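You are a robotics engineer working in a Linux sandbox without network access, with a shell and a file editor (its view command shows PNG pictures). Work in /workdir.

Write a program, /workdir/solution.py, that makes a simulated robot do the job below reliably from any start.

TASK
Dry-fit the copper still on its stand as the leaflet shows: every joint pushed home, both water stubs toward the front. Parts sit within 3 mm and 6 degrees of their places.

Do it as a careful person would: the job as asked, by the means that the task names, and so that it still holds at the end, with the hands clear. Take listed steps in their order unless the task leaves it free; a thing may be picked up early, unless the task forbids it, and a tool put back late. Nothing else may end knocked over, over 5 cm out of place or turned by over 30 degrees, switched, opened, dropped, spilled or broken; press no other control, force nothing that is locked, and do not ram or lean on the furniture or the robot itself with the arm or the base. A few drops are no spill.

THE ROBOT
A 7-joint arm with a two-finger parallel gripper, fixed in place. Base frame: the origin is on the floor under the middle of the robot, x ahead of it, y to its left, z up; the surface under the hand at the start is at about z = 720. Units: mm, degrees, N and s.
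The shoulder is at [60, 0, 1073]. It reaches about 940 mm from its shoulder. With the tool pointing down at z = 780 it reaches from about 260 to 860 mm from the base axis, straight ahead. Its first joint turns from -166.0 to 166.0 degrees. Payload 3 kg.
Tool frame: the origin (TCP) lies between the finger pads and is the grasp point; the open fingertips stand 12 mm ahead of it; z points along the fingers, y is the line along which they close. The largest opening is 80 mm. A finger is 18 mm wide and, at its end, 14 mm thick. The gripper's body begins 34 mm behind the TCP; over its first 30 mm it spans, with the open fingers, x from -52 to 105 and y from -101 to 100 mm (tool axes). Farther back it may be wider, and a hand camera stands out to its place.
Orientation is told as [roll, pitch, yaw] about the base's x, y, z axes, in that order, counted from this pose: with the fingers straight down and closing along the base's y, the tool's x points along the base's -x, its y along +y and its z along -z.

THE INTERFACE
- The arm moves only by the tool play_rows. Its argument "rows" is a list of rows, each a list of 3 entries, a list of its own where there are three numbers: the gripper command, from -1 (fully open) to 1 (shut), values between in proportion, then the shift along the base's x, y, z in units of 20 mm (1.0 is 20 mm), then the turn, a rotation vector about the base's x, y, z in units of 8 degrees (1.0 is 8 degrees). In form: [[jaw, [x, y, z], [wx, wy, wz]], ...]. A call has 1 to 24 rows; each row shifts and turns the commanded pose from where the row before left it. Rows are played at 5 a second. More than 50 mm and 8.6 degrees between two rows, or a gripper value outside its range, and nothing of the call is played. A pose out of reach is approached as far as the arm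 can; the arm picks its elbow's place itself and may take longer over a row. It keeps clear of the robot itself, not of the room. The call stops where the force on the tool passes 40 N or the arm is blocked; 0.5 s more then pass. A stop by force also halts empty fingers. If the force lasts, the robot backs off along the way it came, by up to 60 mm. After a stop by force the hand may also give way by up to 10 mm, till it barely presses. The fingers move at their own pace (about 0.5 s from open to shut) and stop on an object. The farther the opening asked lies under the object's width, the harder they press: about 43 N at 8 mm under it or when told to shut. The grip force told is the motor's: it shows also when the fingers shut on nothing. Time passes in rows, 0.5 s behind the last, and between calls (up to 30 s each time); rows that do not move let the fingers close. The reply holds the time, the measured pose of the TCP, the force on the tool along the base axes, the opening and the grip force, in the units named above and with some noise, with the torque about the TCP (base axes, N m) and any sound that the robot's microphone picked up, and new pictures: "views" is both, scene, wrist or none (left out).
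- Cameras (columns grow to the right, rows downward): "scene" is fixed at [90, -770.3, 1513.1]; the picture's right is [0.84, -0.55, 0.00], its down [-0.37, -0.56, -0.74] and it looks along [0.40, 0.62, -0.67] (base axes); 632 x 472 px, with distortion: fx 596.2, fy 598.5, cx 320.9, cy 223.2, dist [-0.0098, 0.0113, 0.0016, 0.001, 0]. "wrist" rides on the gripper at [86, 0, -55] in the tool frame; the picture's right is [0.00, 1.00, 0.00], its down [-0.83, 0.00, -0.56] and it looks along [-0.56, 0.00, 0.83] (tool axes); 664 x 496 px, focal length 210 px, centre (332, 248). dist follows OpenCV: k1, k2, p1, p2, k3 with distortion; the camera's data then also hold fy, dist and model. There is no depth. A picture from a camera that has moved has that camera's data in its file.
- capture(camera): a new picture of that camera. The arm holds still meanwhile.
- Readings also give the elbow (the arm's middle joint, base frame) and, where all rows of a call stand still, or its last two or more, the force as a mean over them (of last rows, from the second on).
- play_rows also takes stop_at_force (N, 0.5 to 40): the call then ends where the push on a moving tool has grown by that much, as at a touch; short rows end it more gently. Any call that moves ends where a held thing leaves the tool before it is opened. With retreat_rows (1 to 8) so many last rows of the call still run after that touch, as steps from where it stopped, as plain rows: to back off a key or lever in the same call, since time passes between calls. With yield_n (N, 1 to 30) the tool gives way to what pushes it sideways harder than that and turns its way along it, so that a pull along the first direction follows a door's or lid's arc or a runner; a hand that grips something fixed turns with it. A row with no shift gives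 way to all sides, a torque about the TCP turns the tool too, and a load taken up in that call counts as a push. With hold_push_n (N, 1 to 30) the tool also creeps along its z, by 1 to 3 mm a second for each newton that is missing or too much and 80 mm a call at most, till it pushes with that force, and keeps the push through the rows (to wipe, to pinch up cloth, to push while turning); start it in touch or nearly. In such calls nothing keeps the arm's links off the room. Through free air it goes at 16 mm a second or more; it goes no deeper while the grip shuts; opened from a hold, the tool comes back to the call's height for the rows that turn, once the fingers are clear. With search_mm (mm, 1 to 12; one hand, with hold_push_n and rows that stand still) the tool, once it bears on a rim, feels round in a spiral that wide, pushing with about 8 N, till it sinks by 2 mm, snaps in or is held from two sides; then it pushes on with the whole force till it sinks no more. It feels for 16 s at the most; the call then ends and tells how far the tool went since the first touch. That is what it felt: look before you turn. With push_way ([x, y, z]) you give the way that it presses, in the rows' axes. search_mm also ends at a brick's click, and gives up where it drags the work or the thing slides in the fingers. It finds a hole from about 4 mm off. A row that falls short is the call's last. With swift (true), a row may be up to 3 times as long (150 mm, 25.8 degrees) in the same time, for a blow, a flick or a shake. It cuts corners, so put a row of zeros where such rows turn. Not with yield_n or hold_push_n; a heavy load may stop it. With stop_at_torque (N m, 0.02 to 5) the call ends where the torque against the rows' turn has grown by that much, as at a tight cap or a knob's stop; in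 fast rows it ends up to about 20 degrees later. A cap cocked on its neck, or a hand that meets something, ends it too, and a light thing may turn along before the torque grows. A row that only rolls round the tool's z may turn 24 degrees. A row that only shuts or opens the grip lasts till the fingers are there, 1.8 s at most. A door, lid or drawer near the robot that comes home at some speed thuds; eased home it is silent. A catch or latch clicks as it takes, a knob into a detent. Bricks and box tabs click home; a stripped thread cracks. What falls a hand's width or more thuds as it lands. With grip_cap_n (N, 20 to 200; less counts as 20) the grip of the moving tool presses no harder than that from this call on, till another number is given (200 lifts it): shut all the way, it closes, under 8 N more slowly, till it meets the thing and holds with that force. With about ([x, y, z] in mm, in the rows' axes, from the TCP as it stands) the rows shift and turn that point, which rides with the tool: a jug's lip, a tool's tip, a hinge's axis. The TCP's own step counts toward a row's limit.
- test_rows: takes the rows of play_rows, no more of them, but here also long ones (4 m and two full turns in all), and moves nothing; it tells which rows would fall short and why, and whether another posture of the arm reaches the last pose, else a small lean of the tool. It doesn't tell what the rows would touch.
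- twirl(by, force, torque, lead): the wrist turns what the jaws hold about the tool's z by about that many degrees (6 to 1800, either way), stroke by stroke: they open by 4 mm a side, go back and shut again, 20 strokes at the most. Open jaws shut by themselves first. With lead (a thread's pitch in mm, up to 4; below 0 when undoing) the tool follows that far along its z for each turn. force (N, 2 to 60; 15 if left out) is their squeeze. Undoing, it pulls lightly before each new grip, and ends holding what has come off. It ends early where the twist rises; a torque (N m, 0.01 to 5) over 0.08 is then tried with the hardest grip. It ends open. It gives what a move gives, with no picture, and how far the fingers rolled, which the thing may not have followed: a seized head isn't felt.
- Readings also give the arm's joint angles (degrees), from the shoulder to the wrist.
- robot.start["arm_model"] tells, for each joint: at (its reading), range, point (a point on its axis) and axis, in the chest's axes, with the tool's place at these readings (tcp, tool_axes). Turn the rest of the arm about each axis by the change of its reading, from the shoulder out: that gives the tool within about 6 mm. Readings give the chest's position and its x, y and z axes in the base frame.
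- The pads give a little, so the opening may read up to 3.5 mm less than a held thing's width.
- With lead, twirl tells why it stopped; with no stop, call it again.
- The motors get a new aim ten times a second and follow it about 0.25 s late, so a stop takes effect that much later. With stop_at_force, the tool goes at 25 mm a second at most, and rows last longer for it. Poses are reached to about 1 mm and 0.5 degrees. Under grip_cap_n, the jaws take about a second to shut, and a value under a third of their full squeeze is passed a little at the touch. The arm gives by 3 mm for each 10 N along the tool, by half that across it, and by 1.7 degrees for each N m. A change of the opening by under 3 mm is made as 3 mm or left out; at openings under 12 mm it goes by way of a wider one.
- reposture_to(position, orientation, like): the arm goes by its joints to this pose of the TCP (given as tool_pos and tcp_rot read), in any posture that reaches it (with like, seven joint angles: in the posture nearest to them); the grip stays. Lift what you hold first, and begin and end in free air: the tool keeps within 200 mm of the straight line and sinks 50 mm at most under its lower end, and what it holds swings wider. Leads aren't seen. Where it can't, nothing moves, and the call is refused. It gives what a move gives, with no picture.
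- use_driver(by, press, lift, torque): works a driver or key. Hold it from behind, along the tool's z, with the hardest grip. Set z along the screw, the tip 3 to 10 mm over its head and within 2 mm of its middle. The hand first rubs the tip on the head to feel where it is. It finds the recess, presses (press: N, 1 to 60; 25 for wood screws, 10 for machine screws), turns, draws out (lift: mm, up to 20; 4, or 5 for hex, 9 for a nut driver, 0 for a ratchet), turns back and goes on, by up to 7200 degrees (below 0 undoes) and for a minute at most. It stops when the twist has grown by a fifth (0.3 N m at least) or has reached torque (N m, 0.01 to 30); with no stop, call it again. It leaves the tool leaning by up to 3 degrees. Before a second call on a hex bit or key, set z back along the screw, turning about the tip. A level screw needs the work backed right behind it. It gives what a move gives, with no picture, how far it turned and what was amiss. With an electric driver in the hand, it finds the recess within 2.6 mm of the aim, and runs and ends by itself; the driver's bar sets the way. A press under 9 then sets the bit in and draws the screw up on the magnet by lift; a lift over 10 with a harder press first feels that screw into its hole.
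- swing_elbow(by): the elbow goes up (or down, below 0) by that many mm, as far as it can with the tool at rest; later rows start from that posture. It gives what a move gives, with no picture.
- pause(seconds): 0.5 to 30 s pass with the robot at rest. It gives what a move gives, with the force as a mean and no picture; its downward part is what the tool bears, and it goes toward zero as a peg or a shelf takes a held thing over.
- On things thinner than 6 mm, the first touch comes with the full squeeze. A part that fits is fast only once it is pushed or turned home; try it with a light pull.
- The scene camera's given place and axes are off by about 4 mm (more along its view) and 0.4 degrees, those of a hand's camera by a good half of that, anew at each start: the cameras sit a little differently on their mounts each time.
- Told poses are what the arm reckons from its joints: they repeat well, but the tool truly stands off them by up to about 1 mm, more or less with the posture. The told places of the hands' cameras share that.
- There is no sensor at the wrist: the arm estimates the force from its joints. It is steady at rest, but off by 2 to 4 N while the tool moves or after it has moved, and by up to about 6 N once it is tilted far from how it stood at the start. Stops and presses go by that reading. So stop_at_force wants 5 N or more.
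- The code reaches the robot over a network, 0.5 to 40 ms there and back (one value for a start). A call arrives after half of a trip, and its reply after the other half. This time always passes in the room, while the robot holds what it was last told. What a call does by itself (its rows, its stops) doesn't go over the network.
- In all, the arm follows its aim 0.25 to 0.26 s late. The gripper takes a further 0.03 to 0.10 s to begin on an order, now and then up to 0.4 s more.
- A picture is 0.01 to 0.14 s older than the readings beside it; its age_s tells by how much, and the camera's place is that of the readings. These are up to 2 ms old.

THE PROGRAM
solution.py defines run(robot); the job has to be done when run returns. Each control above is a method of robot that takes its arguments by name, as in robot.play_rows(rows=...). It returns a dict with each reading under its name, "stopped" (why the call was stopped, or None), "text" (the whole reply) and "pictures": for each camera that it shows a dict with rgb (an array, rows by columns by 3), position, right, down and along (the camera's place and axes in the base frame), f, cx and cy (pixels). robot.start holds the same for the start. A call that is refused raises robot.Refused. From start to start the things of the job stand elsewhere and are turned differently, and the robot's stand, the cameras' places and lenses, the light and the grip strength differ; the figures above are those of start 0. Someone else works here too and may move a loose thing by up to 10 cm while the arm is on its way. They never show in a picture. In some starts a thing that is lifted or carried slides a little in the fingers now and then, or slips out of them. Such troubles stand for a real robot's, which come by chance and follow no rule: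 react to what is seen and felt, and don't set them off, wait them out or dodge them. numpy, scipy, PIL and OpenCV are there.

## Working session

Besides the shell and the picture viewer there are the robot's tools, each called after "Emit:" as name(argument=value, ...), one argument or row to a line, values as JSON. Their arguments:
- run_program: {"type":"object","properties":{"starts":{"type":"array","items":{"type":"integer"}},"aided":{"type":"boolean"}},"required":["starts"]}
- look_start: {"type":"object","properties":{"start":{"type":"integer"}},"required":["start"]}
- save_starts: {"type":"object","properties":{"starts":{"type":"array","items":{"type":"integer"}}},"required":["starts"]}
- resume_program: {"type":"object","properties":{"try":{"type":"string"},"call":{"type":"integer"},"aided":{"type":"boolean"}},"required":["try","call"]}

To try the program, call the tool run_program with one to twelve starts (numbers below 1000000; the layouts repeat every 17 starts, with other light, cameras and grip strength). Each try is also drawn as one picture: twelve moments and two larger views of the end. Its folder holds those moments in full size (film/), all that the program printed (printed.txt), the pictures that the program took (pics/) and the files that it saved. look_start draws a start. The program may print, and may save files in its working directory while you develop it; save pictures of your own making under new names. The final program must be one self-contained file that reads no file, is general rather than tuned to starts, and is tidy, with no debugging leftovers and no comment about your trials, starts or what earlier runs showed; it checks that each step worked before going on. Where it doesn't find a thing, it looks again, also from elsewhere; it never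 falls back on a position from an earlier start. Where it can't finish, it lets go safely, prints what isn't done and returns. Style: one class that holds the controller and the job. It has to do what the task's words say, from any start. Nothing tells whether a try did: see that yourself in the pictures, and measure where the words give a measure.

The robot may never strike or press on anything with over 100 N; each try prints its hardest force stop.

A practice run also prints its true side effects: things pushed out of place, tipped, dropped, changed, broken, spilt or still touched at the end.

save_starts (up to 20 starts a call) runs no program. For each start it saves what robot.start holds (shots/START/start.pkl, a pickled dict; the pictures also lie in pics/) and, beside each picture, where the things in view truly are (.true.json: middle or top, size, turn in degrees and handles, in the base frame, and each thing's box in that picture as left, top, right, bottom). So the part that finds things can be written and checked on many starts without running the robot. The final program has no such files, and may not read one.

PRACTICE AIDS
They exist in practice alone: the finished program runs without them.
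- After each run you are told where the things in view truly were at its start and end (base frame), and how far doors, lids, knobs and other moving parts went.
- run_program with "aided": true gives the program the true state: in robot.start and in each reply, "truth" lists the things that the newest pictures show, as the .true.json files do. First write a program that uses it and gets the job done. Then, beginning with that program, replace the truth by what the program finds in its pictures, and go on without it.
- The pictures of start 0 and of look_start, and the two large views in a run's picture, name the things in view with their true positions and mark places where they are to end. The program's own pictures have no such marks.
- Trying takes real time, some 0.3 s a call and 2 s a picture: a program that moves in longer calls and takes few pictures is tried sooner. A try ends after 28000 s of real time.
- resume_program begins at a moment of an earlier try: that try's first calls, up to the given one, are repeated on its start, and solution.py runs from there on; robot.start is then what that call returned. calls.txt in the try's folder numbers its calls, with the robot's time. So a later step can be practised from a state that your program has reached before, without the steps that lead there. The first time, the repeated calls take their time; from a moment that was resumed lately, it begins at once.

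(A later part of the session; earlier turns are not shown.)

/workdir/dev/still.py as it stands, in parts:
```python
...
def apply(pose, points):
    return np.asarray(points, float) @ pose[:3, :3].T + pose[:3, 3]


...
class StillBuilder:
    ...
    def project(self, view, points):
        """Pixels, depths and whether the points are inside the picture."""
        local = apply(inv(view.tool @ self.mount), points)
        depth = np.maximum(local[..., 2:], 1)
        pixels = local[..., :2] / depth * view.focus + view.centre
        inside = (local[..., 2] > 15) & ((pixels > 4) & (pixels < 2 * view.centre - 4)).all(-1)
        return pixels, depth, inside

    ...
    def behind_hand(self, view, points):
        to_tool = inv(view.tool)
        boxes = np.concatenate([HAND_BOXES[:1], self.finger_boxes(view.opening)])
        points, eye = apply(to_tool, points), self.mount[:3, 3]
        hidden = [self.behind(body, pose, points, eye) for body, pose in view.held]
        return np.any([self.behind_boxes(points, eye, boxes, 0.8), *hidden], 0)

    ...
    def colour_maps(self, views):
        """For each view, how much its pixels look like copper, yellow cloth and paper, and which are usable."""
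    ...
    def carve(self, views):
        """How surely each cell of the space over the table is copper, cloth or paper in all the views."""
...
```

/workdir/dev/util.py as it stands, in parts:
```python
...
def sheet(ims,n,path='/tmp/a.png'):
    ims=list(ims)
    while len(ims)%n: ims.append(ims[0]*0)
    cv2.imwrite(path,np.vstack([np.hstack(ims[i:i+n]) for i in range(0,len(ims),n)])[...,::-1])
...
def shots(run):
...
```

```bash
cd /workdir; cat dev/src/60_job.py
```

```text
    # ---------------------------------------------------------------- keeping track of the parts

    def survey(self):
        """Finds the kit and all its parts, and the camera's true place on the hand."""
        self.parts, self.opening = [], 80.0
        self.glide(shift(max(1, 1090 - self.tool[2, 3]) * Z) @ self.tool, pace=40)
        self.find_kit(look_round=self.tries[SURVEY] > 1)
        guess, views = self.kit[:3, 3], self.overview()
        quality = self.calibrate(views)
        self.say("kit", quality)  #D
        if quality < SEEN:
            self.mount, self.false_lead = CAMERA_MOUNT, guess
            raise Setback("the stand was not found")
        self.find_parts(views, KIT)
        self.calibrate_closely(views)
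        for part in self.parts:  #D
            self.say("found", part.kind, part.score, part=(part.kind, part.pose))  #D
        self.done.add(SURVEY)
        for part in self.parts:
            part.doubted = part.score < SURE
        if self.missing() or any(part.doubted for part in self.parts):
            self.take_stock(views)

    def calibrate_closely(self, views):
        """Fits the camera's place on the hand and the socket's place from four sides."""
        top, back = apply(self.kit, SOCKET_AT + 75 * Z), bearing(self.kit[:3, 1])
        close = [self.look_from(self.viewpoints(top, 130, back + way, slant, (off, 30)))
                 for way, slant, off in ((80, 35, 35), (0, 60, 25), (0, 10, 45), (-80, 35, 35))]
        kit, quality = self.fit(SOCKET, self.kit, views + close, (5, 5, 5, 0.02, 0.02, 0.02),
                                self.kit @ shift(SOCKET_AT), (8, *CLOSE_BLURS), self.scenery()[1:], calibrate=True)
        self.say("calibrated", quality, *difference(self.kit, kit), *difference(CAMERA_MOUNT, self.mount), apply(kit, SOCKET_AT))  #D
        if quality < SEEN:
            raise Setback("the stand's socket was not found")
        self.clutter = apply(kit @ inv(self.kit), self.clutter)
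        self.move_kit(kit)

    def move_kit(self, kit):
        """Takes over a new pose of the kit, and of the parts with it."""
        for part in self.parts:
            part.pose = kit @ inv(self.kit) @ part.pose
        self.kit = kit

    def missing(self):
        return list((Counter(KIT) - Counter(part.kind for part in self.parts)).elements())

    def look_round(self, point, distance, slant):
        """Pictures of a place from three sides."""
        back = bearing(self.kit[:3, 1]) + 15 * (sum(self.tries.values()) % 3 - 1)
        return [self.look_from(self.viewpoints(point, distance, back + way, slant)) for way in (-60, 0, 60)]

    def take_stock(self, views=None):
        """Looks over the table, forgets what is no longer in its place and searches for it."""
        views = views or self.overview(swing=20 * (sum(self.tries.values()) % 3 - 1))
        kit, quality = self.fit(STAND, self.kit, views, (10, 10, 0.1, 0.02, 0.02, 2), None, CLOSE_BLURS,
                                self.scenery()[1:])
        self.say("kit again", quality, *difference(self.kit, kit))  #D
        if quality > SEEN and norm(kit[:2, 3] - self.kit[:2, 3]) > 3:
            self.move_kit(kit)
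        gone = [part for part in self.parts if not part.placed and (part.doubted or self.is_gone(part, views, 520))]
        for index, part in sorted(self.fitted.items(), reverse=True):
            if any(index in STEPS[other].bases for other in self.fitted):
                continue
            if part.doubted or self.is_gone(part, views, 520):
                gone.append(self.fitted.pop(index))
                self.done -= {index, CHECK}
        self.parts = [part for part in self.parts if not any(part is other for other in gone)]
        known, wanted = len(self.parts), self.missing()
        guesses = self.find_parts(views, wanted)
        self.say("stock: gone", [part.kind for part in gone], "found", [(part.kind, round(float(part.score), 2)) for part in guesses])  #D
        unsure = [part for part in guesses if part.score < SURE]
        if unsure or self.missing():
            for part in (unsure + [part for part in gone if part.kind in self.missing()])[:3]:
                views = views + self.look_round(np.r_[self.surface(part).mean(0)[:2], self.kit[2, 3]], 250, 25)
            self.parts = self.parts[:known]
            self.find_parts(views, wanted, self.upset)
        for part in self.parts[known:]:
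            part.renewed = any(norm(part.pose[:3, 3] - other.pose[:3, 3]) < 10 for other in gone)
            self.say("found", part.kind, part.score, part.pose[:3, 3], part.pose[:3, 2], part=(part.kind, part.pose))  #D
        self.say("missing", self.missing())  #D

    # ---------------------------------------------------------------- the job

    def seat(self, index):
        """Where a step's part belongs, by the parts that carry it as they really stand."""
        step = STEPS[index]
        bases = [self.fitted[base] for base in step.bases]
        base = bases[0].pose if bases else self.kit
        if index in THREADED:
            base = aligning(Z, base[:3, 2], base[:3, 3]) @ shift(base[:3, 3] - self.kit[:3, 3]) @ self.kit
        pose = base @ step.place
        if index == SWAN_NECK:
            riser = self.top(bases[0])
            heading = turn(Z, bearing(apply(self.kit, SOCKET_AT) - riser))
            pose = shift(riser - step.gates[0] * Z) @ heading @ shift(SWAN_ENDS[1])
        elif len(bases) > 1:
            pose = shift(pose[:3, 2] * (self.top(bases[1])[2] - step.gates[1] - pose[2, 3])) @ pose
        out = pose[:3, 2] * (1 if pose[2, 2] > -0.5 else -1)
        return Record(index=index, kind=step.kind, bases=bases, pose=pose, out=out, gates=step.gates,
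                      keyed=step.kind == "tee")

    @staticmethod
    def mouth(seat):
        """Points round the rims that a part meets first on the way to its seat."""
        points = apply(seat.pose, SHAPES[seat.kind].points)
        along = points @ seat.out
        return points[along < along.min() + 0.5] + seat.gates[0] * seat.out

    def choose(self, seat):
        """The loose part that rests most nearly as it has to sit."""
        def misfit(part):
            rise = abs(part.pose[2, 2]) if part.kind in REVERSIBLE else part.pose[2, 2]
            return abs(rise - seat.pose[2, 2]) + norm(part.pose[:3, 3] - seat.pose[:3, 3]) / 5000

        loose = [part for part in self.parts if part.kind == seat.kind and not part.placed]
        if not loose:
            raise Setback(f"no {seat.kind} was found")
        return min(loose, key=misfit)

    @staticmethod
    def rests(seat):
        """The ways to set a seat's part down from which it can be brought to the seat, the best first."""
        rise, lying = seat.pose[2, 2], ON_ITS_SIDE.get(seat.kind, [LYING])
        return lying if seat.kind == "pipe" or abs(rise) < 0.5 else [UPRIGHT if rise > 0 else UPSIDE_DOWN, *lying]

    def bring(self, index):
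        """Picks a step's part up and fits it; where no one grip does both, it is put down on the way."""
        seat = self.seat(index)
        part = self.choose(seat)
        plan = self.plan(part, [seat])
        if plan and seat.keyed and plan.spin and abs(part.pose[2, 2]) > 0.9:
            self.twist(part, -wrap(plan.spin))
            plan = self.plan(part, [seat])
        if plan:
            self.say("plan", STEPS[index].name, plan.cost, plan.hold.pose[:3, 3], plan.hold.pose[:3, 2], plan.spin)  #D
            self.pick(part, plan)
            self.place(index, plan)
            return
        for rest in [*self.rests(seat), (inv(self.kit) @ part.pose)]:
            if plan := self.plan(part, self.free_seats(part, rest)[:12:5], makeshift=True):
                self.say("staging", STEPS[index].name, plan.cost, plan.hold.pose[:3, 3], plan.hold.pose[:3, 2], angle(rest[:3, 2], Z))  #D
                self.pick(part, plan)
                self.set_down([rest])
                return
        self.shove(part)
        self.take_stock()

    def inspect(self, index, part, views):
        """Fits a part at its seat, or caught on the rim before it; tells how well it is seen there."""
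        seat = self.seat(index)
        home = spun_like(seat.pose, part.pose)
        rim = 0 if index == LOWER_TEE else seat.gates[-1]
        pose, quality = self.best_turned(part.kind, part.pose, views, self.scenery(part),
                                         lambda start: self.fit_placed(part, start, views))
        starts = [(home, False, 0.02), (shift(rim * seat.out) @ home, False, 0.05),
                  (shift(rim / 2 * seat.out) @ home, True, 0.07)]
        if quality < SEEN and seat.keyed:
            starts += [(start @ turn(Z, spin), False, 0.05) for start, *_ in starts[:2] for spin in range(30, 360, 30)]
        fits = [(pose, quality)]
        for start, askew, handicap in starts:
            pose, quality = self.fit_placed(part, start, views, askew)
            fits.append((pose, quality - handicap))
        pose, quality = max(fits, key=lambda fit: fit[1])
        self.say("inspect", STEPS[index].name, tuple(fit[1] for fit in fits[:4]), *difference(seat.pose, pose), part=(part.kind, pose))  #D
        if quality > SEEN:
            part.pose = pose
        return quality

    def is_home(self, index):
        """Whether a part, as last measured, is on its seat and points the right way."""
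        part, seat = self.fitted[index], self.seat(index)
        ends = SWAN_ENDS if index == SWAN_NECK else np.zeros((1, 3))
        along = (apply(part.pose, ends) - seat.pose[:3, 3]) @ seat.out
        askew = abs(wrap(bearing(part.pose[:3, 2 if index in WATER_STUBS else 0]) - bearing(-self.kit[:3, 1])))
        return along.max() < 2.4 and norm(part.pose[:3, 3] - seat.pose[:3, 3]) < 5 and askew <= FACING.get(index, 180)

    def verify(self, index, views):
        """Measures a part that has been fitted; the step is done if it is home or will not get any nearer."""
        part = self.fitted[index]
        for base in self.seat(index).bases if index in THREADED + WATER_STUBS else ():
            self.measure(base, views)
        if self.inspect(index, part, views) < SEEN or index == BOILER:
            views = self.look_round(self.surface(part).mean(0), 170, 55)
            part.doubted = self.inspect(index, part, views) < SEEN
        if part.doubted:
            raise Setback(f"the {part.kind} is not on its seat")
        if index == BOILER:
            self.find_seam(part, views)
        part.home = self.is_home(index)
        part.misses += not part.home
        if part.home or part.misses > (7 if index == BOILER else 3):
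            self.done.add(index)
            self.tried = []
        if not part.home: self.say("NOT HOME", STEPS[index].name)  #D

    def do_step(self, index):
        if index in self.fitted and index not in (BOILER, *THREADED, *WATER_STUBS):
            self.fitted.pop(index).placed = False
        if index in self.fitted:
            self.reseat(index)
        else:
            self.bring(index)
        if index in self.fitted:
            self.verify(index, self.look_across(self.surface(self.fitted[index])))

    def check_still(self):
        """Looks the whole still over, and reopens the steps of water stubs that have shifted."""
        back = bearing(self.kit[:3, 1])
        views = [self.look_from(self.viewpoints(apply(self.kit, (95, -25, height)), 160, back + way, 55))
                 for way, height in ((60, 120), (60, 250), (-10, 250), (-10, 120))]
        if any(self.is_gone(part, views) for part in self.parts):
            raise Setback("a part has left its seat")
        self.done.add(CHECK)
        for index in WATER_STUBS:
            self.done.remove(index)
            self.verify(index, views)
            if index not in self.done:
                self.done.discard(CHECK)

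    def recover(self, index):
        """Frees the hand after a setback and finds out how things stand."""
        part, bumped = self.held, self.reading["stopped"]
        self.upset |= bool(part or bumped)
        if part and self.is_holding() and not part.placed:
            self.set_down(self.rests(self.seat(index)))
        else:
            if part:
                self.held, part.pose, part.doubted = None, self.tool @ part.in_hand, True
                if not part.placed:
                    part.pose = shift((self.kit[2, 3] - self.surface(part)[:, 2].min()) * Z) @ part.pose
            self.set_fingers(self.reading["width"] + 20)
            cloud = self.obstacles(without=[other for other in self.parts if other is part])
            for retreat in (shift(-HOVER * self.aim[:3, 2]), shift(HOVER * Z)):
                if self.is_free([retreat @ self.aim], 10, cloud):
                    self.glide(retreat @ self.aim, pace=12)
        for part in self.parts:
            if part.doubted and 0 <= index < CHECK and part.kind == STEPS[index].kind:
                self.look_on_seat(index, part)
        if index == CHECK or bumped or self.missing() or any(part.doubted for part in self.parts):
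            self.take_stock()

    def look_on_seat(self, index, part):
        """Finds out whether a part that was lost over its seat has come to rest there."""
        seat = self.seat(index)
        if part is self.fitted.get(index) or (not part.placed and index not in self.fitted and norm(
                np.cross(part.pose[:3, 3] - seat.pose[:3, 3], seat.out)) < 15):
            part.pose = spun_like(seat.pose, part.pose)
            views = self.look_round(self.surface(part).mean(0), 170, 55)
            if self.inspect(index, part, views) > SEEN + 0.1:
                self.fitted[index], part.placed, part.doubted = part, True, False
                self.verify(index, views)

    def next_step(self):
        return min(set(range(SURVEY, CHECK + 1)) - self.done, default=None)

    def build(self):
        """Does the steps in their order, each until it is seen to be done."""
        trouble = None
        while (index := self.next_step()) is not None and self.tries[index] < ATTEMPTS:
            self.tries[index] += 1
            try:
                if trouble and index != SURVEY:
                    self.recover(index)
                elif index == SURVEY:
                    self.survey()
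                elif index == CHECK:
                    self.check_still()
                else:
                    self.do_step(index)
                trouble = None
                self.checkpoint()  #D
            except (Setback, ValueError, self.robot.Refused) as error:
                self.say("SETBACK", type(error).__name__ * (type(error) is not Setback), error)  #D
                trouble = error
        self.leave(index)
        undone = [step.name for i, step in enumerate(STEPS) if i not in self.done or not self.fitted[i].home]
        if undone:
            print("Not done:", ", ".join(undone), f"({trouble})" if trouble else "")
        else:
            print("The still is dry-fitted.")

    def leave(self, index):
        """Puts down what the hand may still hold, and takes the hand away from the still."""
        try:
            if self.held and self.is_holding() and not self.held.placed:
                self.set_down(self.rests(self.seat(index)))
            elif self.held:
                self.let_go()
            if self.parts:
                self.look_from(self.viewpoints(apply(self.kit, (300, -90, 0)), 450, bearing(self.kit[:3, 1]), 12))
        except (Setback, self.robot.Refused) as error:
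            print("The hand could not be cleared:", error)

    def say(self, *words, **more):  #D
        pass  #D

    def checkpoint(self):  #D
        pass  #D


def run(robot):
    StillBuilder(robot).build()
```

```bash
cd /workdir; ls runs/026_start162 runs/026_start162/film; tail -40 runs/026_start162/log.txt | cut -c1-200; cat dev/util.py
```

```text
runs/026_start162:
calls.txt
film
film.png
log.txt
pics
printed.txt
shots.pkl
solution.py
state0.pkl
state1.pkl
state10.pkl
state11.pkl
state2.pkl
state3.pkl
state4.pkl
state5.pkl
state6.pkl
state7.pkl
state8.pkl
state9.pkl

runs/026_start162/film:
00_0s.png
01_35s.png
02_102s.png
03_144s.png
04_205s.png
05_314s.png
06_435s.png
07_696s.png
08_817s.png
09_970s.png
10_1214s.png
11_1396s.png
[567 867s 1447r v114] kit again 0.80 [-0.27 -0.08 -0.13] [-0.01 -0.01  0.01] F [ 1. -2.  2.]
[567 867s 1456r v114] stock: gone ['tee'] found [('tee', 1.13)] F [ 1. -2.  2.]
[589 900s 1520r v120] missing ['tee'] F [ 1. -1.  1.]
[589 900s 1520r v120] === checkpoint 11 F [ 1. -1.  1.]
[589 900s 1520r v120] SETBACK  no tee was found F [ 1. -1.  1.]
[620 951s 1578r v129] kit again 0.82 [-0.1   0.23 -0.15] [ 0.01  0.01 -0.02] F [ 0. -1.  1.]
[620 951s 1585r v129] stock: gone [] found [('tee', 1.08)] F [ 0. -1.  1.]
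[631 972s 1627r v132] found tee 1.24 [538.8  384.68 745.23] [ 0.65  0.76 -0.01] F [ 1. -1.  1.]
[631 972s 1627r v132] missing [] F [ 1. -1.  1.]
[631 972s 1627r v132] === checkpoint 11 F [ 1. -1.  1.]
[631 972s 1636r v132] plan upper tee 6.65 [-7.61  0.   58.47] [ 0.95  0.   -0.31] -75 F [ 1. -1.  1.]
[640 1010s 1675r v134] measure tee 0.26 [ 1.22 -0.6   0.11] [15.22 17.53  0.83] F [ 1. -2.  0.]
[640 1010s 1675r v134] SETBACK  a part is no longer where it was F [ 1. -2.  0.]
[673 1046s 1719r v143] kit again 0.82 [-0.15  0.09 -0.08] [-0.01 -0.   -0.  ] F [ 1. -2.  0.]
[673 1046s 1725r v143] stock: gone ['tee'] found [('tee', 1.22)] F [ 1. -2.  0.]
[688 1071s 1762r v146] found tee 1.16 [107.87 548.24 747.27] [ 0.52  0.85 -0.02] F [ 1. -1.  2.]
[688 1071s 1762r v146] missing [] F [ 1. -1.  2.]
[688 1071s 1762r v146] === checkpoint 11 F [ 1. -1.  2.]
[688 1071s 1769r v146] plan upper tee 4.33 [-6.3   0.   60.93] [ 0.79  0.   -0.62] 0 F [ 1. -1.  2.]
[698 1106s 1804r v148] measure tee 0.18 [ 0.    7.31 -0.16] [-10.26 -16.59  -0.37] F [ 2. -3.  1.]
[698 1106s 1804r v148] SETBACK  a part is no longer where it was F [ 2. -3.  1.]
[728 1137s 1848r v157] kit again 0.80 [-0.27 -0.07 -0.09] [-0.02 -0.01  0.  ] F [ 1. -0.  1.]
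[728 1137s 1855r v157] stock: gone ['tee'] found [('tee', 1.01)] F [ 1. -0.  1.]
[746 1165s 1927r v163] missing ['tee'] F [ 1. -1.  3.]
[746 1165s 1927r v163] === checkpoint 11 F [ 1. -1.  3.]
[746 1165s 1927r v163] SETBACK  no tee was found F [ 1. -1.  3.]
[777 1218s 1989r v172] kit again 0.82 [-0.1   0.22 -0.11] [ 0.01  0.01 -0.01] F [ 1. -1.  2.]
[777 1218s 1996r v172] stock: gone [] found [('tee', 1.24)] F [ 1. -1.  2.]
[792 1242s 2042r v175] missing ['tee'] F [ 2. -1.  1.]
[792 1242s 2042r v175] === checkpoint 11 F [ 2. -1.  1.]
[792 1242s 2042r v175] SETBACK  no tee was found F [ 2. -1.  1.]
[824 1289s 2101r v184] kit again 0.82 [-0.18  0.16 -0.13] [-0.01  0.    0.  ] F [ 0. -1.  1.]
[824 1289s 2106r v184] stock: gone [] found [('tee', 1.15)] F [ 0. -1.  1.]
[834 1308s 2146r v187] missing ['tee'] F [ 1. -2.  1.]
[834 1308s 2146r v187] === checkpoint 11 F [ 1. -2.  1.]
[834 1308s 2146r v187] SETBACK  no tee was found F [ 1. -2.  1.]
[865 1356s 2209r v196] kit again 0.80 [-0.11 -0.13 -0.09] [-0.01 -0.01 -0.  ] F [2. 0. 2.]
[865 1356s 2216r v196] stock: gone [] found [('tee', 1.04)] F [2. 0. 2.]
[874 1373s 2253r v199] missing ['tee'] F [ 1. -2.  2.]
[874 1373s 2253r v199] === checkpoint 11 F [ 1. -2.  2.]
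import sys,json,pickle,time,glob; sys.path.insert(0,'/workdir/dev')
from still import *
np.set_printoptions(precision=2,suppress=True,linewidth=200)
def start(s): return pickle.load(open(f'/workdir/shots/{s}/start.pkl','rb'))
def builder(s,cls=None): return (cls or StillBuilder)(Record(start=start(s),Refused=RuntimeError))
def things(s):
    out=[]
    for c in ('scene','wrist'):
        for t in json.load(open(f'/workdir/shots/{s%17}/pics/000_{c}.true.json'))['things']:
            if not any(o['name']==t['name'] and o['centre']==t['centre'] for o in out): out.append(t)
    return out
def true_kit(s):
    T=things(s);p=[t for t in T if t['name']=='long condenser pipe'][0]
    K=turn(Z,p['yaw']);o=np.array([*p['centre'][:2],732])-apply(K,(295,75,0))
    k=inv(K)@shift(o);l=k[:3,3];l[:2]=np.round(l[:2]/5)*5 if p['yaw']==-90 else l[:2]
    return shift(apply(K,l))@K
def sheet(ims,n,path='/tmp/a.png'):
    ims=list(ims)
    while len(ims)%n: ims.append(ims[0]*0)
    cv2.imwrite(path,np.vstack([np.hstack(ims[i:i+n]) for i in range(0,len(ims),n)])[...,::-1])
def draw(b,v,items,N=400,pad=12,label='',others=()):
    ms=[m for m in (b.edges(body,T,v,3,others) for body,T in items) if m]
    o=np.zeros((N,N,3),np.uint8)
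    if not ms: return o
    uv=np.concatenate([m.pixels for m in ms]);lo=np.maximum(uv.min(0)-pad,0).astype(int);hi=(uv.max(0)+pad).astype(int)
    im=np.clip(v.rgb[lo[1]:hi[1],lo[0]:hi[0]],0,255).astype(np.uint8);K=N/max(im.shape[:2])
    im=cv2.resize(im,None,fx=K,fy=K,interpolation=cv2.INTER_CUBIC)
    for m in ms:
        r,w=b.match(m,np.zeros(len(m.points)),.7)
        for p,ww in zip((m.pixels-lo+.5)*K-.5,w): cv2.circle(im,(int(p[0]*16),int(p[1]*16)),13,(0,255,0) if ww>.4 else (0,120,255),-1,cv2.LINE_AA,4)
    o[:im.shape[0],:im.shape[1]]=im[:N,:N];cv2.putText(o,label,(4,14),0,.5,(255,255,0),1);return o
def survey(s):
    d=pickle.load(open(glob.glob(f'/workdir/runs/0[01][890]_start{s}/survey.pkl')[0],'rb'))
    b=StillBuilder(Record(start=d['start'],Refused=RuntimeError)); b.kit=d['kit']
    return b,[b.view(p,r) for p,r,t in d['views']],d
KIND={'riveted copper boiler':'boiler','vapour cone':'cone','still collar':'collar','still cap':'cap','column tube':'column','column reducer':'reducer','copper stub':'stub','long condenser pipe':'pipe','water jacket':'jacket','jacket tee':'tee','swan neck':'swan neck'}
def all_things(s,d=None):
    d=d or survey(s)[2];out=[]
    for t in things(s)+[t for p,r,T in d['views'] for t in T]:
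        if not any(o['name']==t['name'] and norm(np.subtract(o['centre'],t['centre']))<8 for o in out): out.append(t)
    return out
def shots(run):
    d=pickle.load(open(glob.glob(f'/workdir/runs/{run}*')[0]+'/shots.pkl','rb'))
    for s in d['shots']: s['pic']['rgb']=cv2.imdecode(s['pic']['rgb'],1)
    s=d['shots'][0]; st=dict(s['reading'],pictures=dict(wrist=s['pic']),**d['start'])
    b=StillBuilder(Record(start=st,Refused=RuntimeError))
    def at(i,state=None):
        s=d['shots'][i]; vars(b).update(pickle.loads(s['state'])); b.clutter=np.float64(b.clutter); b.reading=s['reading']
        return b.view(s['pic'],s['reading'])
    return b,at,d['shots']
def err(kind,pose,truth):
    local=SHAPES[kind].points;c=apply(pose,(local.min(0)+local.max(0))/2)
    same=[t for t in truth if KIND.get(t['name'])==kind]
    return c-min(same,key=lambda t:norm(c-t['centre']))['centre'] if same else np.full(3,np.nan)
```

```bash
cd /workdir; cat > /tmp/v162.py <<'E'
import sys; sys.path.insert(0,'/workdir/dev')
from util import *
b,at,S=shots('026_start162')
print(len(S))
v=at(113)
print(b.kit)
p=np.array([697,219,735.]);print(apply(inv(b.kit),p))
ims=[]
for i in range(105,114):
    v=at(i)
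    px,d,ins=b.project(v,p[None])
    print(i,px,d,ins,b.behind_hand(v,p[None]))
    im=np.clip(v.rgb,0,255).astype(np.uint8).copy()
    cv2.circle(im,tuple(np.int32(px[0])),25,(0,255,255),1)
    ims.append(im)
sheet(ims,3)
E
python3 /tmp/v162.py
```

```text
200
[[  0.71   0.71  -0.   349.8 ]
 [ -0.71   0.71  -0.   498.41]
 [  0.     0.     1.   731.82]
 [  0.     0.     0.     1.  ]]
[443.1   47.73   3.17]
105 [[356.08 232.54]] [[450.11]] [ True] [False]
106 [[263.85 261.89]] [[490.9]] [ True] [False]
107 [[185.66 286.86]] [[530.76]] [ True] [False]
108 [[118.54 308.09]] [[571.72]] [ True] [False]
109 [[ 62.73 325.06]] [[616.25]] [ True] [False]
110 [[ 24.91 230.58]] [[562.7]] [ True] [False]
111 [[ 59.8  226.15]] [[442.47]] [ True] [False]
112 [[159.83 181.3 ]] [[391.93]] [ True] [False]
113 [[287.75 125.23]] [[343.99]] [ True] [False]
```

View /tmp/a.png

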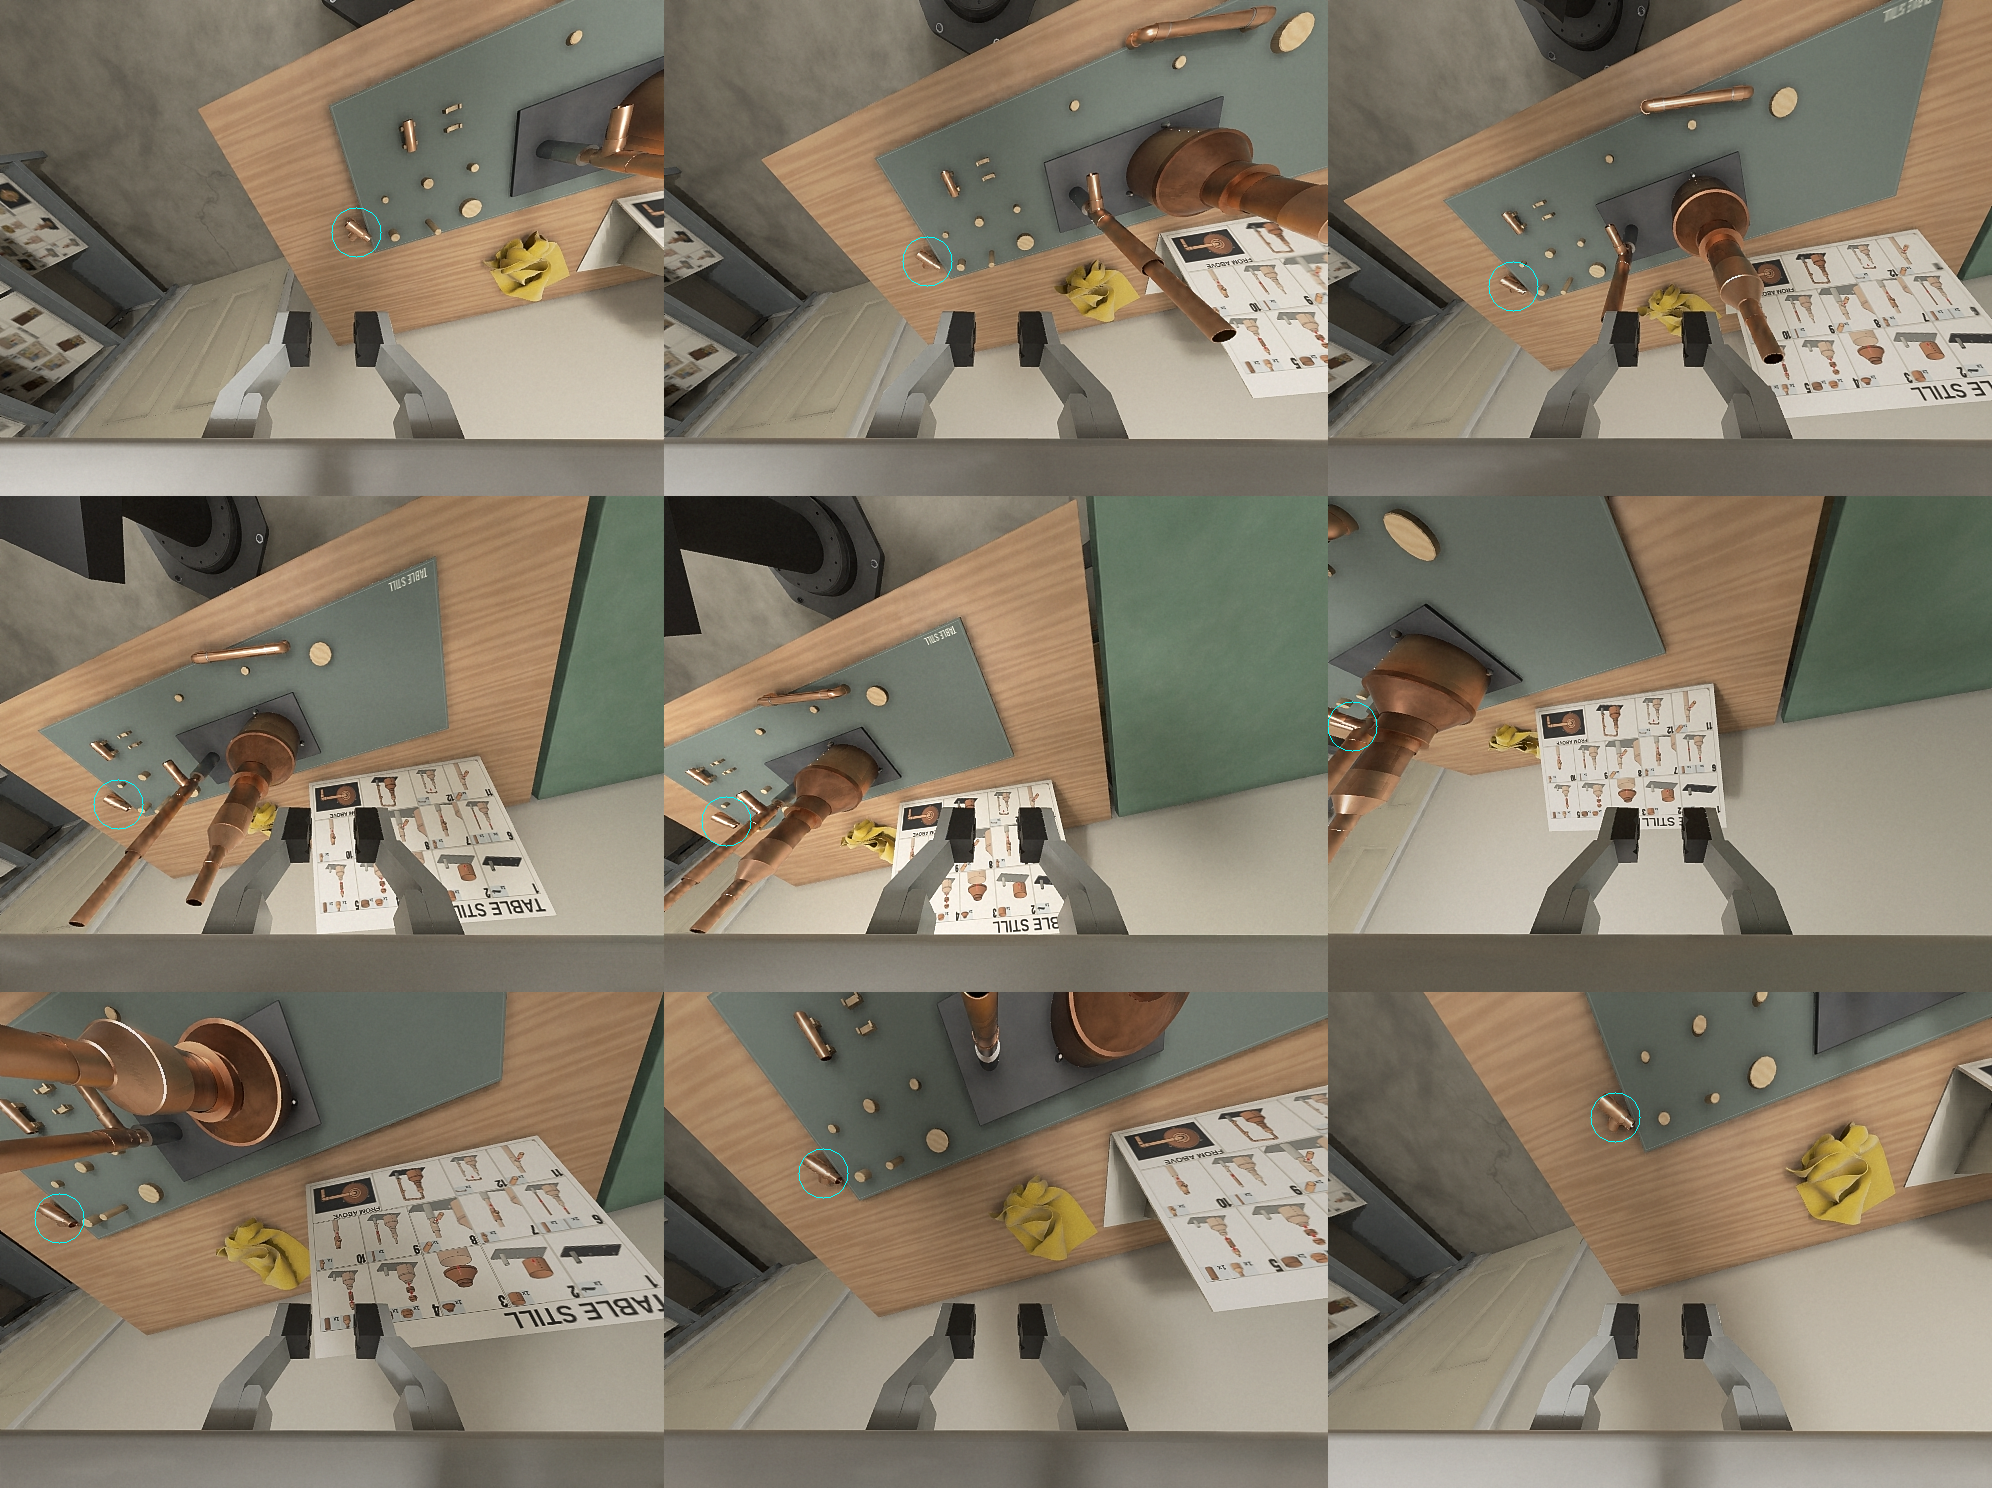

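```bash
cd /workdir; cat > /tmp/v162b.py <<'E'
import sys; sys.path.insert(0,'/workdir/dev')
from util import *
b,at,S=shots('026_start162')
views=[at(i) for i in range(105,120)]
p=np.array([697,219,735.])
print(b.tones)
maps=b.colour_maps(views)
ims=[];ims2=[]
for v,m in zip(views,maps):
    px=np.int32(b.project(v,p[None])[0][0])
    lo=np.clip(px-40,0,(664-80,496-80))
    ims.append(cv2.resize(np.clip(v.rgb[lo[1]:lo[1]+80,lo[0]:lo[0]+80],0,255).astype(np.uint8),(240,240),interpolation=cv2.INTER_CUBIC))
    e=(np.exp(m[lo[1]:lo[1]+80,lo[0]:lo[0]+80,0])-.15)*255
    ims2.append(cv2.resize(np.dstack([np.clip(e,0,255).astype(np.uint8)]*3),(240,240),interpolation=cv2.INTER_NEAREST))
sheet(ims[:8]+ims2[:8]+ims[8:]+[ims[0]*0]+ims2[8:],8)
c=b.carve(views[:9])[0]
cv2.imwrite('/tmp/b.png',cv2.resize(np.uint8(np.clip(c[...,2:].max(2).T*255,0,255)),None,fx=3,fy=3,interpolation=cv2.INTER_NEAREST))
E
python3 /tmp/v162b.py
```

```text
{-12: array([0.22, 0.27], dtype=float32), 0: array([-0.05,  0.09], dtype=float32), 10: array([0.01, 0.03], dtype=float32)}
```

View /tmp/a.png

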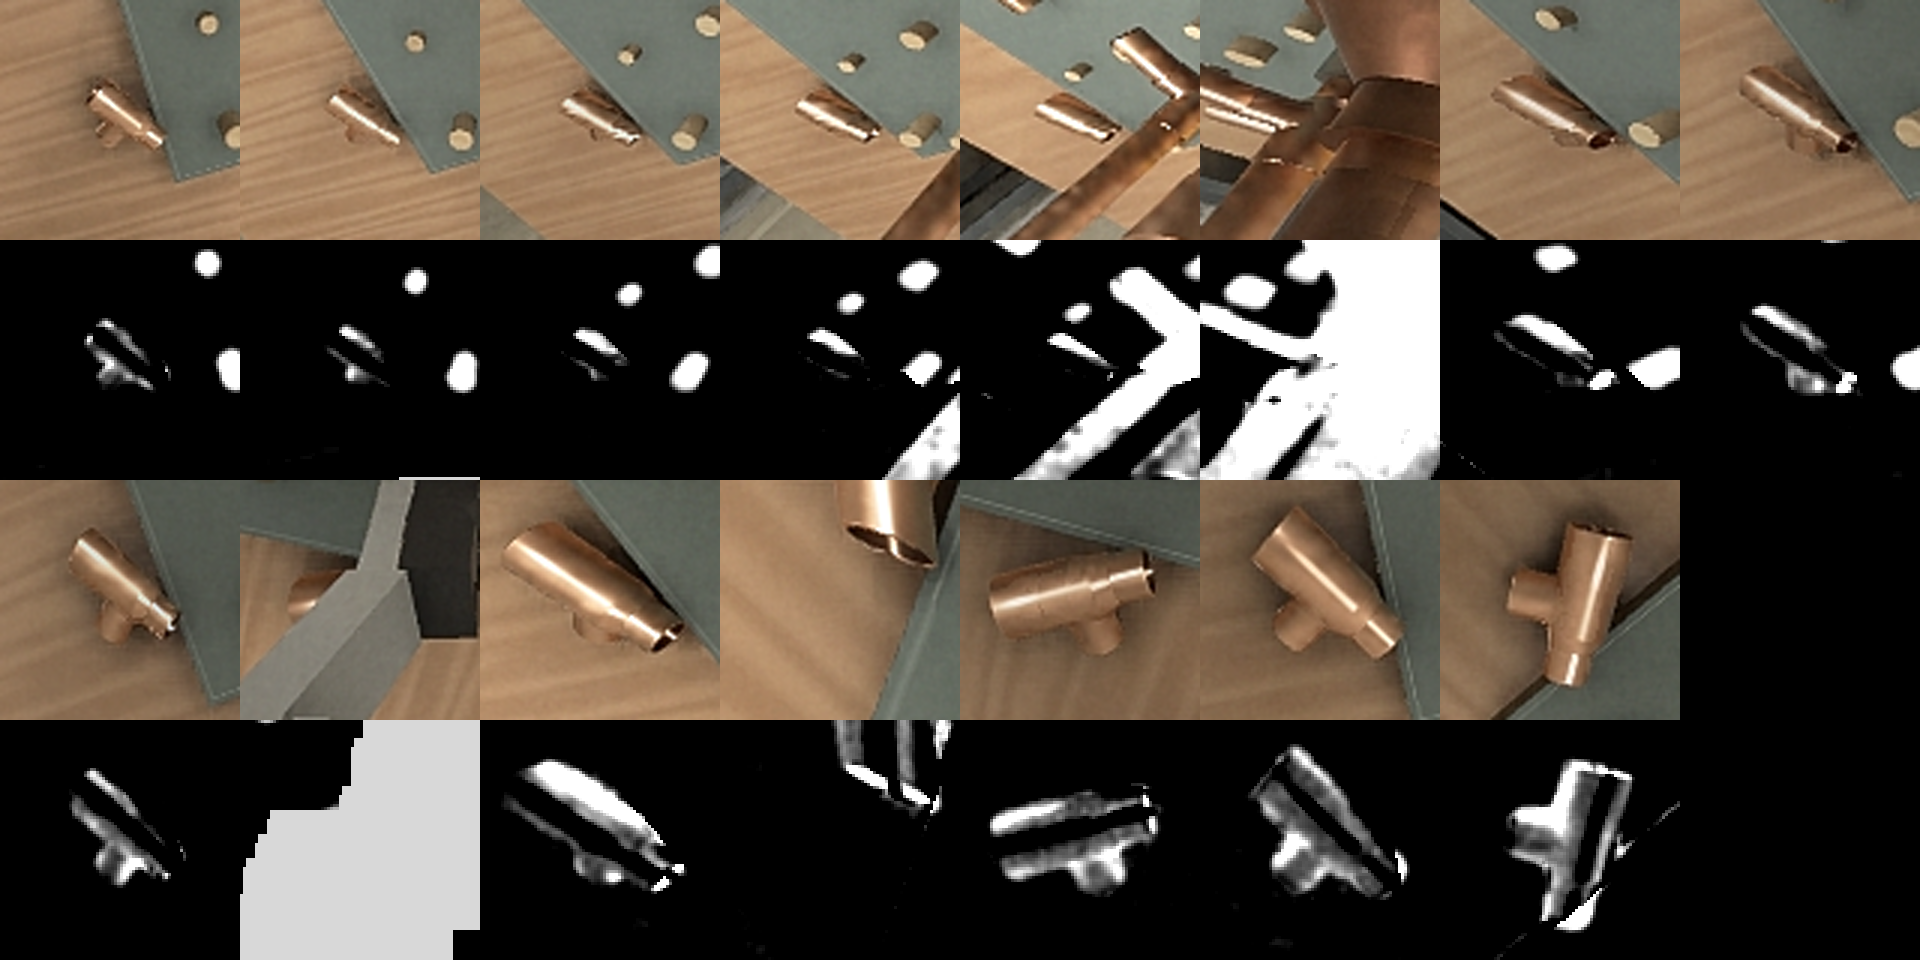

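View /tmp/b.png

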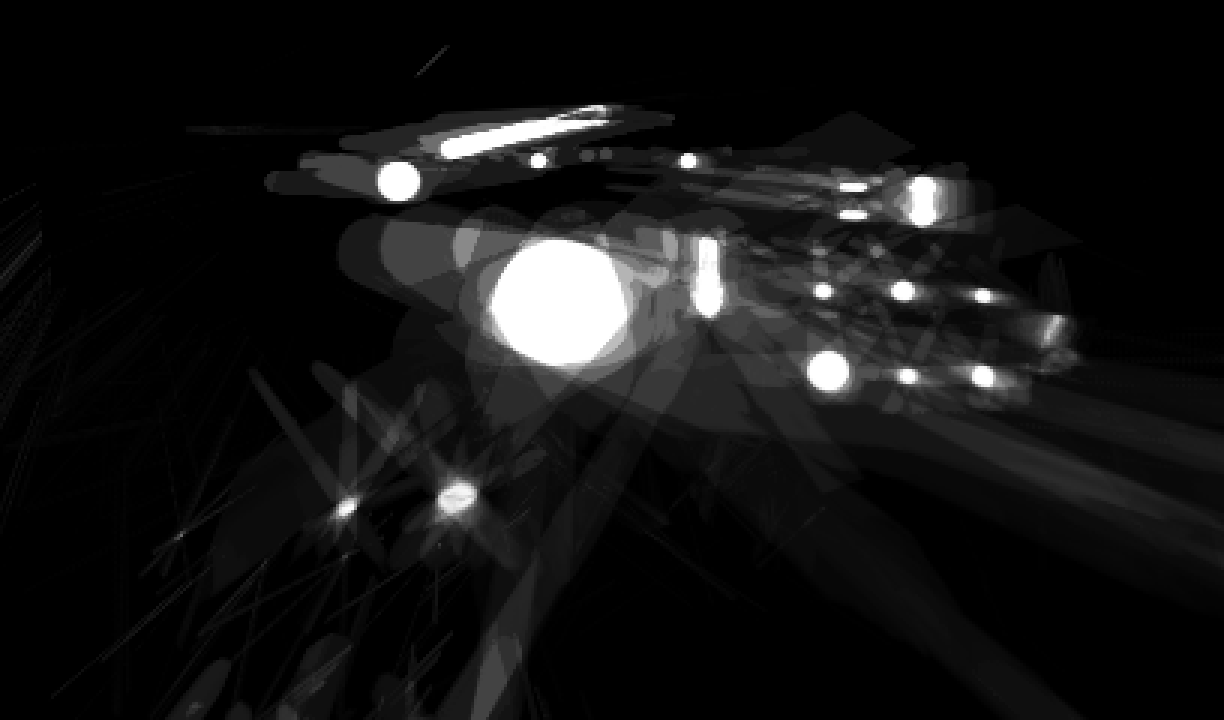

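```bash
cd /workdir; cat dev/tail.py; grep -c "stock: gone" runs/0{18,19,20,21,22,23,24,25,26}*/log.txt | awk -F: '{s+=$2} END {print s}'; grep -H "missing \['" runs/0{19,20,21,22,23,24,25,26}*/log.txt | cut -d/ -f2 | uniq -c; cat dev/ev_find.py
```

```text
RESUME = None
UPTO = None
INJECT = None
#STATE


def run(robot):
    import pickle, time, base64, traceback
    np.set_printoptions(precision=2, suppress=True, linewidth=220)
    names = {'riveted copper boiler':'boiler','vapour cone':'cone','still collar':'collar','still cap':'cap','column tube':'column','column reducer':'reducer','copper stub':'stub','long condenser pipe':'pipe','water jacket':'jacket','jacket tee':'tee','swan neck':'swan neck'}
    logf = open("log.txt", "w")
    t0 = time.time()
    rng = np.random.default_rng(int(robot.start['pictures']['wrist']['rgb'].sum()) if robot.start.get('pictures') and 'wrist' in robot.start['pictures'] else 0)

    class Spy:
        calls, trace, countdown, dropped = 0, [], None, set()
        truth = robot.start.get("truth") or []
        start, Refused = robot.start, robot.Refused
        def __getattr__(self, name):
            def call(**kw):
                drop = False
                if Spy.countdown is not None and (name == "reposture_to" or name == "play_rows" and "stop_at_force" not in kw and sum(norm(row[1]) for row in kw["rows"]) > 0.8):
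                    drop, Spy.countdown = Spy.countdown == 0, (Spy.countdown - 1 if Spy.countdown else None)
                if drop:
                    rows = kw.get("rows") or [[1, [0, 0, 0], [0, 0, 0]]] * 3
                    k = int(rng.integers(min(2, len(rows) - 1), min(len(rows), 15)))
                    jaw = max(-1, 1 - (b.reading["width"] + 24) / 40)
                    rows = rows[:k] + [[jaw, row[1], row[2]] for row in rows[k:k + 2]] + [[jaw, [0, 0, 0], [0, 0, 0]]] * 2 + [[1, [0, 0, 0], [0, 0, 0]]] * 4
                    r = dict(robot.play_rows(rows=rows)); r["stopped"] = "injected drop at %s" % np.round(apply(inv(b.kit), r["tool_pos"]))
                else:
                    r = getattr(robot, name)(**kw)
                Spy.calls += 1
                Spy.trace.append((Spy.calls, name, {k: v for k, v in kw.items() if k != "rows"}, {k: r.get(k) for k in ("t", "joint angles", "tool_pos", "tcp_rot", "contact_force", "width", "stopped")}))
                if r.get("truth") and r.get("pictures"): Spy.truth = r["truth"]
                if r.get("stopped") and "as much as was asked" not in r["stopped"]: print("   STOP", Spy.calls, r["stopped"], file=logf)
                extra = [l for l in r["text"].split("\n") if "sound" in l or "heard" in l or "click" in l or "thud" in l]
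                if extra: print("   SOUND", Spy.calls, extra, file=logf)
                return r
            return call

    class Dev(StillBuilder):
        shots = []
        def say(self, *words, part=None):
            text = " ".join(f"{w:.2f}" if isinstance(w, float) else str(np.round(w, 2)) if isinstance(w, (np.ndarray, tuple)) else str(w) for w in words)
            if part and Spy.truth:
                pts = apply(part[1], SHAPES[part[0]].points); local = SHAPES[part[0]].points
                c = apply(part[1], (local.min(0) + local.max(0)) / 2)
                same = [t for t in Spy.truth if names.get(t["name"]) == part[0]]
                if same:
                    t = min(same, key=lambda t: norm(c - t["centre"]))
                    text += f" | est-true {c - t['centre']} yaw {t['yaw']}/{bearing(part[1][:3,0]):.0f} tilt {t.get('tilt')}/{angle(part[1][:3,2], Z):.1f}"
            print(f"[{Spy.calls} {self.reading['t']:.0f}s {time.time()-t0:.0f}r v{len(self.shots)}]", text, "F", np.round(self.reading["contact_force"], 0), file=logf, flush=True)
        def pick(self, part, plan):
            self.picking = True
            try: super().pick(part, plan)
            finally: self.picking = False
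        def grip(self, part, plan):
            Spy.countdown = None
            super().grip(part, plan)
            index = self.next_step()
            if INJECT and getattr(self, "picking", False) and index not in Spy.dropped and rng.random() < INJECT.get(index, INJECT.get("all", 0)):
                Spy.dropped.add(index)
                Spy.countdown = 0 if rng.random() < INJECT.get("first", 0.45) else int(rng.integers(1, 5))
        def let_go(self):
            Spy.countdown = None
            super().let_go()
        def snap(self):
            r = self.robot.capture(camera="wrist")
            view = self.view(r["pictures"]["wrist"], self.reading)
            pic = dict(r["pictures"]["wrist"]); pic["rgb"] = cv2.imencode(".png", pic["rgb"])[1]
            self.shots.append(dict(pic=pic, reading={k: v for k, v in self.reading.items() if k != "pictures"}, truth=r.get("truth"), state=self.state(), call=Spy.calls))
            return view
        def state(self):
            return pickle.dumps({k: getattr(self, k) for k in ("kit", "mount", "parts", "fitted", "done", "tries", "held", "tones", "aim", "opening", "upset")} | {"clutter": np.float16(self.clutter)})
        def checkpoint(self):
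            n = len(self.done) - 1
            pickle.dump((Spy.calls, self.state()), open(f"state{n}.pkl", "wb"))
            self.say("=== checkpoint", n)
            if UPTO is not None and n >= UPTO: raise KeyboardInterrupt

    if RESUME and "wrist" not in (robot.start.get("pictures") or {}):
        Spy.start = dict(robot.start, pictures=robot.capture(camera="wrist")["pictures"]); Spy.calls += 1
    if RESUME:
        Spy.start = dict(RESUME["start"], **{k: v for k, v in Spy.start.items()})
    b = Dev(Spy())
    if RESUME:
        Spy.calls += RESUME["calls"]
        vars(b).update(pickle.loads(base64.b64decode(RESUME["state"]))); b.clutter = np.float64(b.clutter)
    try:
        if "experiment" in globals(): experiment(b)
        else: b.build()
    except KeyboardInterrupt:
        pass
    except Exception:
        traceback.print_exc(file=logf); print(traceback.format_exc()[-300:])
    finally:
        pickle.dump(dict(shots=Dev.shots, trace=Spy.trace, start={k: Spy.start[k] for k in ("arm_model", "chest position")}), open("shots.pkl", "wb"))
        for t in (Spy.truth or []): print("TRUTH", t["name"], t["centre"], t["yaw"], t["tilt"], t["foot_top_z"], file=logf)
        print("fitted", len(b.fitted), "t", b.reading["t"], "real", round(time.time() - t0), "pics", len(Dev.shots))
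        logf.close()
203
      8 019_start103
      7 019_start116
      7 020_start122
      8 020_start126
      5 026_start162
import sys; sys.path.insert(0,'/workdir/dev')
from util import *
def centre(kind,T):
    p=SHAPES[kind].points;return apply(T,(p.min(0)+p.max(0))/2)
for s in map(int,sys.argv[1:]):
    b,V,d=survey(s);t=time.time()
    q=b.calibrate(V)
    G=b.find_parts(V,KIT);T=all_things(s,d);o=[]
    for g in G:
        e,tl,yw=min([(norm(apply(inv(b.kit),centre(g.kind,g.pose))-apply(inv(true_kit(s)),t['centre'])),t['tilt'],t['yaw']) for t in T if KIND.get(t['name'])==g.kind])
        a=angle(g.pose[:3,2],Z)-tl; y=wrap(bearing(g.pose[:3,0])-yw) if g.kind=='tee' and tl<45 else 0
        if g.score<1.6 or e>3 or abs(a)>3 or abs(y)>4: o.append(f"{g.kind[:4]} {g.score:.2f}"+(f" E{e:.0f}" if e>3 else '')+(f" A{a:.0f}" if abs(a)>3 else '')+(f' y{y:.0f}' if abs(y)>4 else ''))
    print(s,f'{time.time()-t:.0f}s',len(b.parts),' | '.join(o),flush=True)grep: runs/022*/log.txt: No such file or directory
grep: runs/023*/log.txt: No such file or directory
grep: runs/024*/log.txt: No such file or directory
grep: runs/022*/log.txt: No such file or directory
grep: runs/023*/log.txt: No such file or directory
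grep: runs/024*/log.txt: No such file or directory
```

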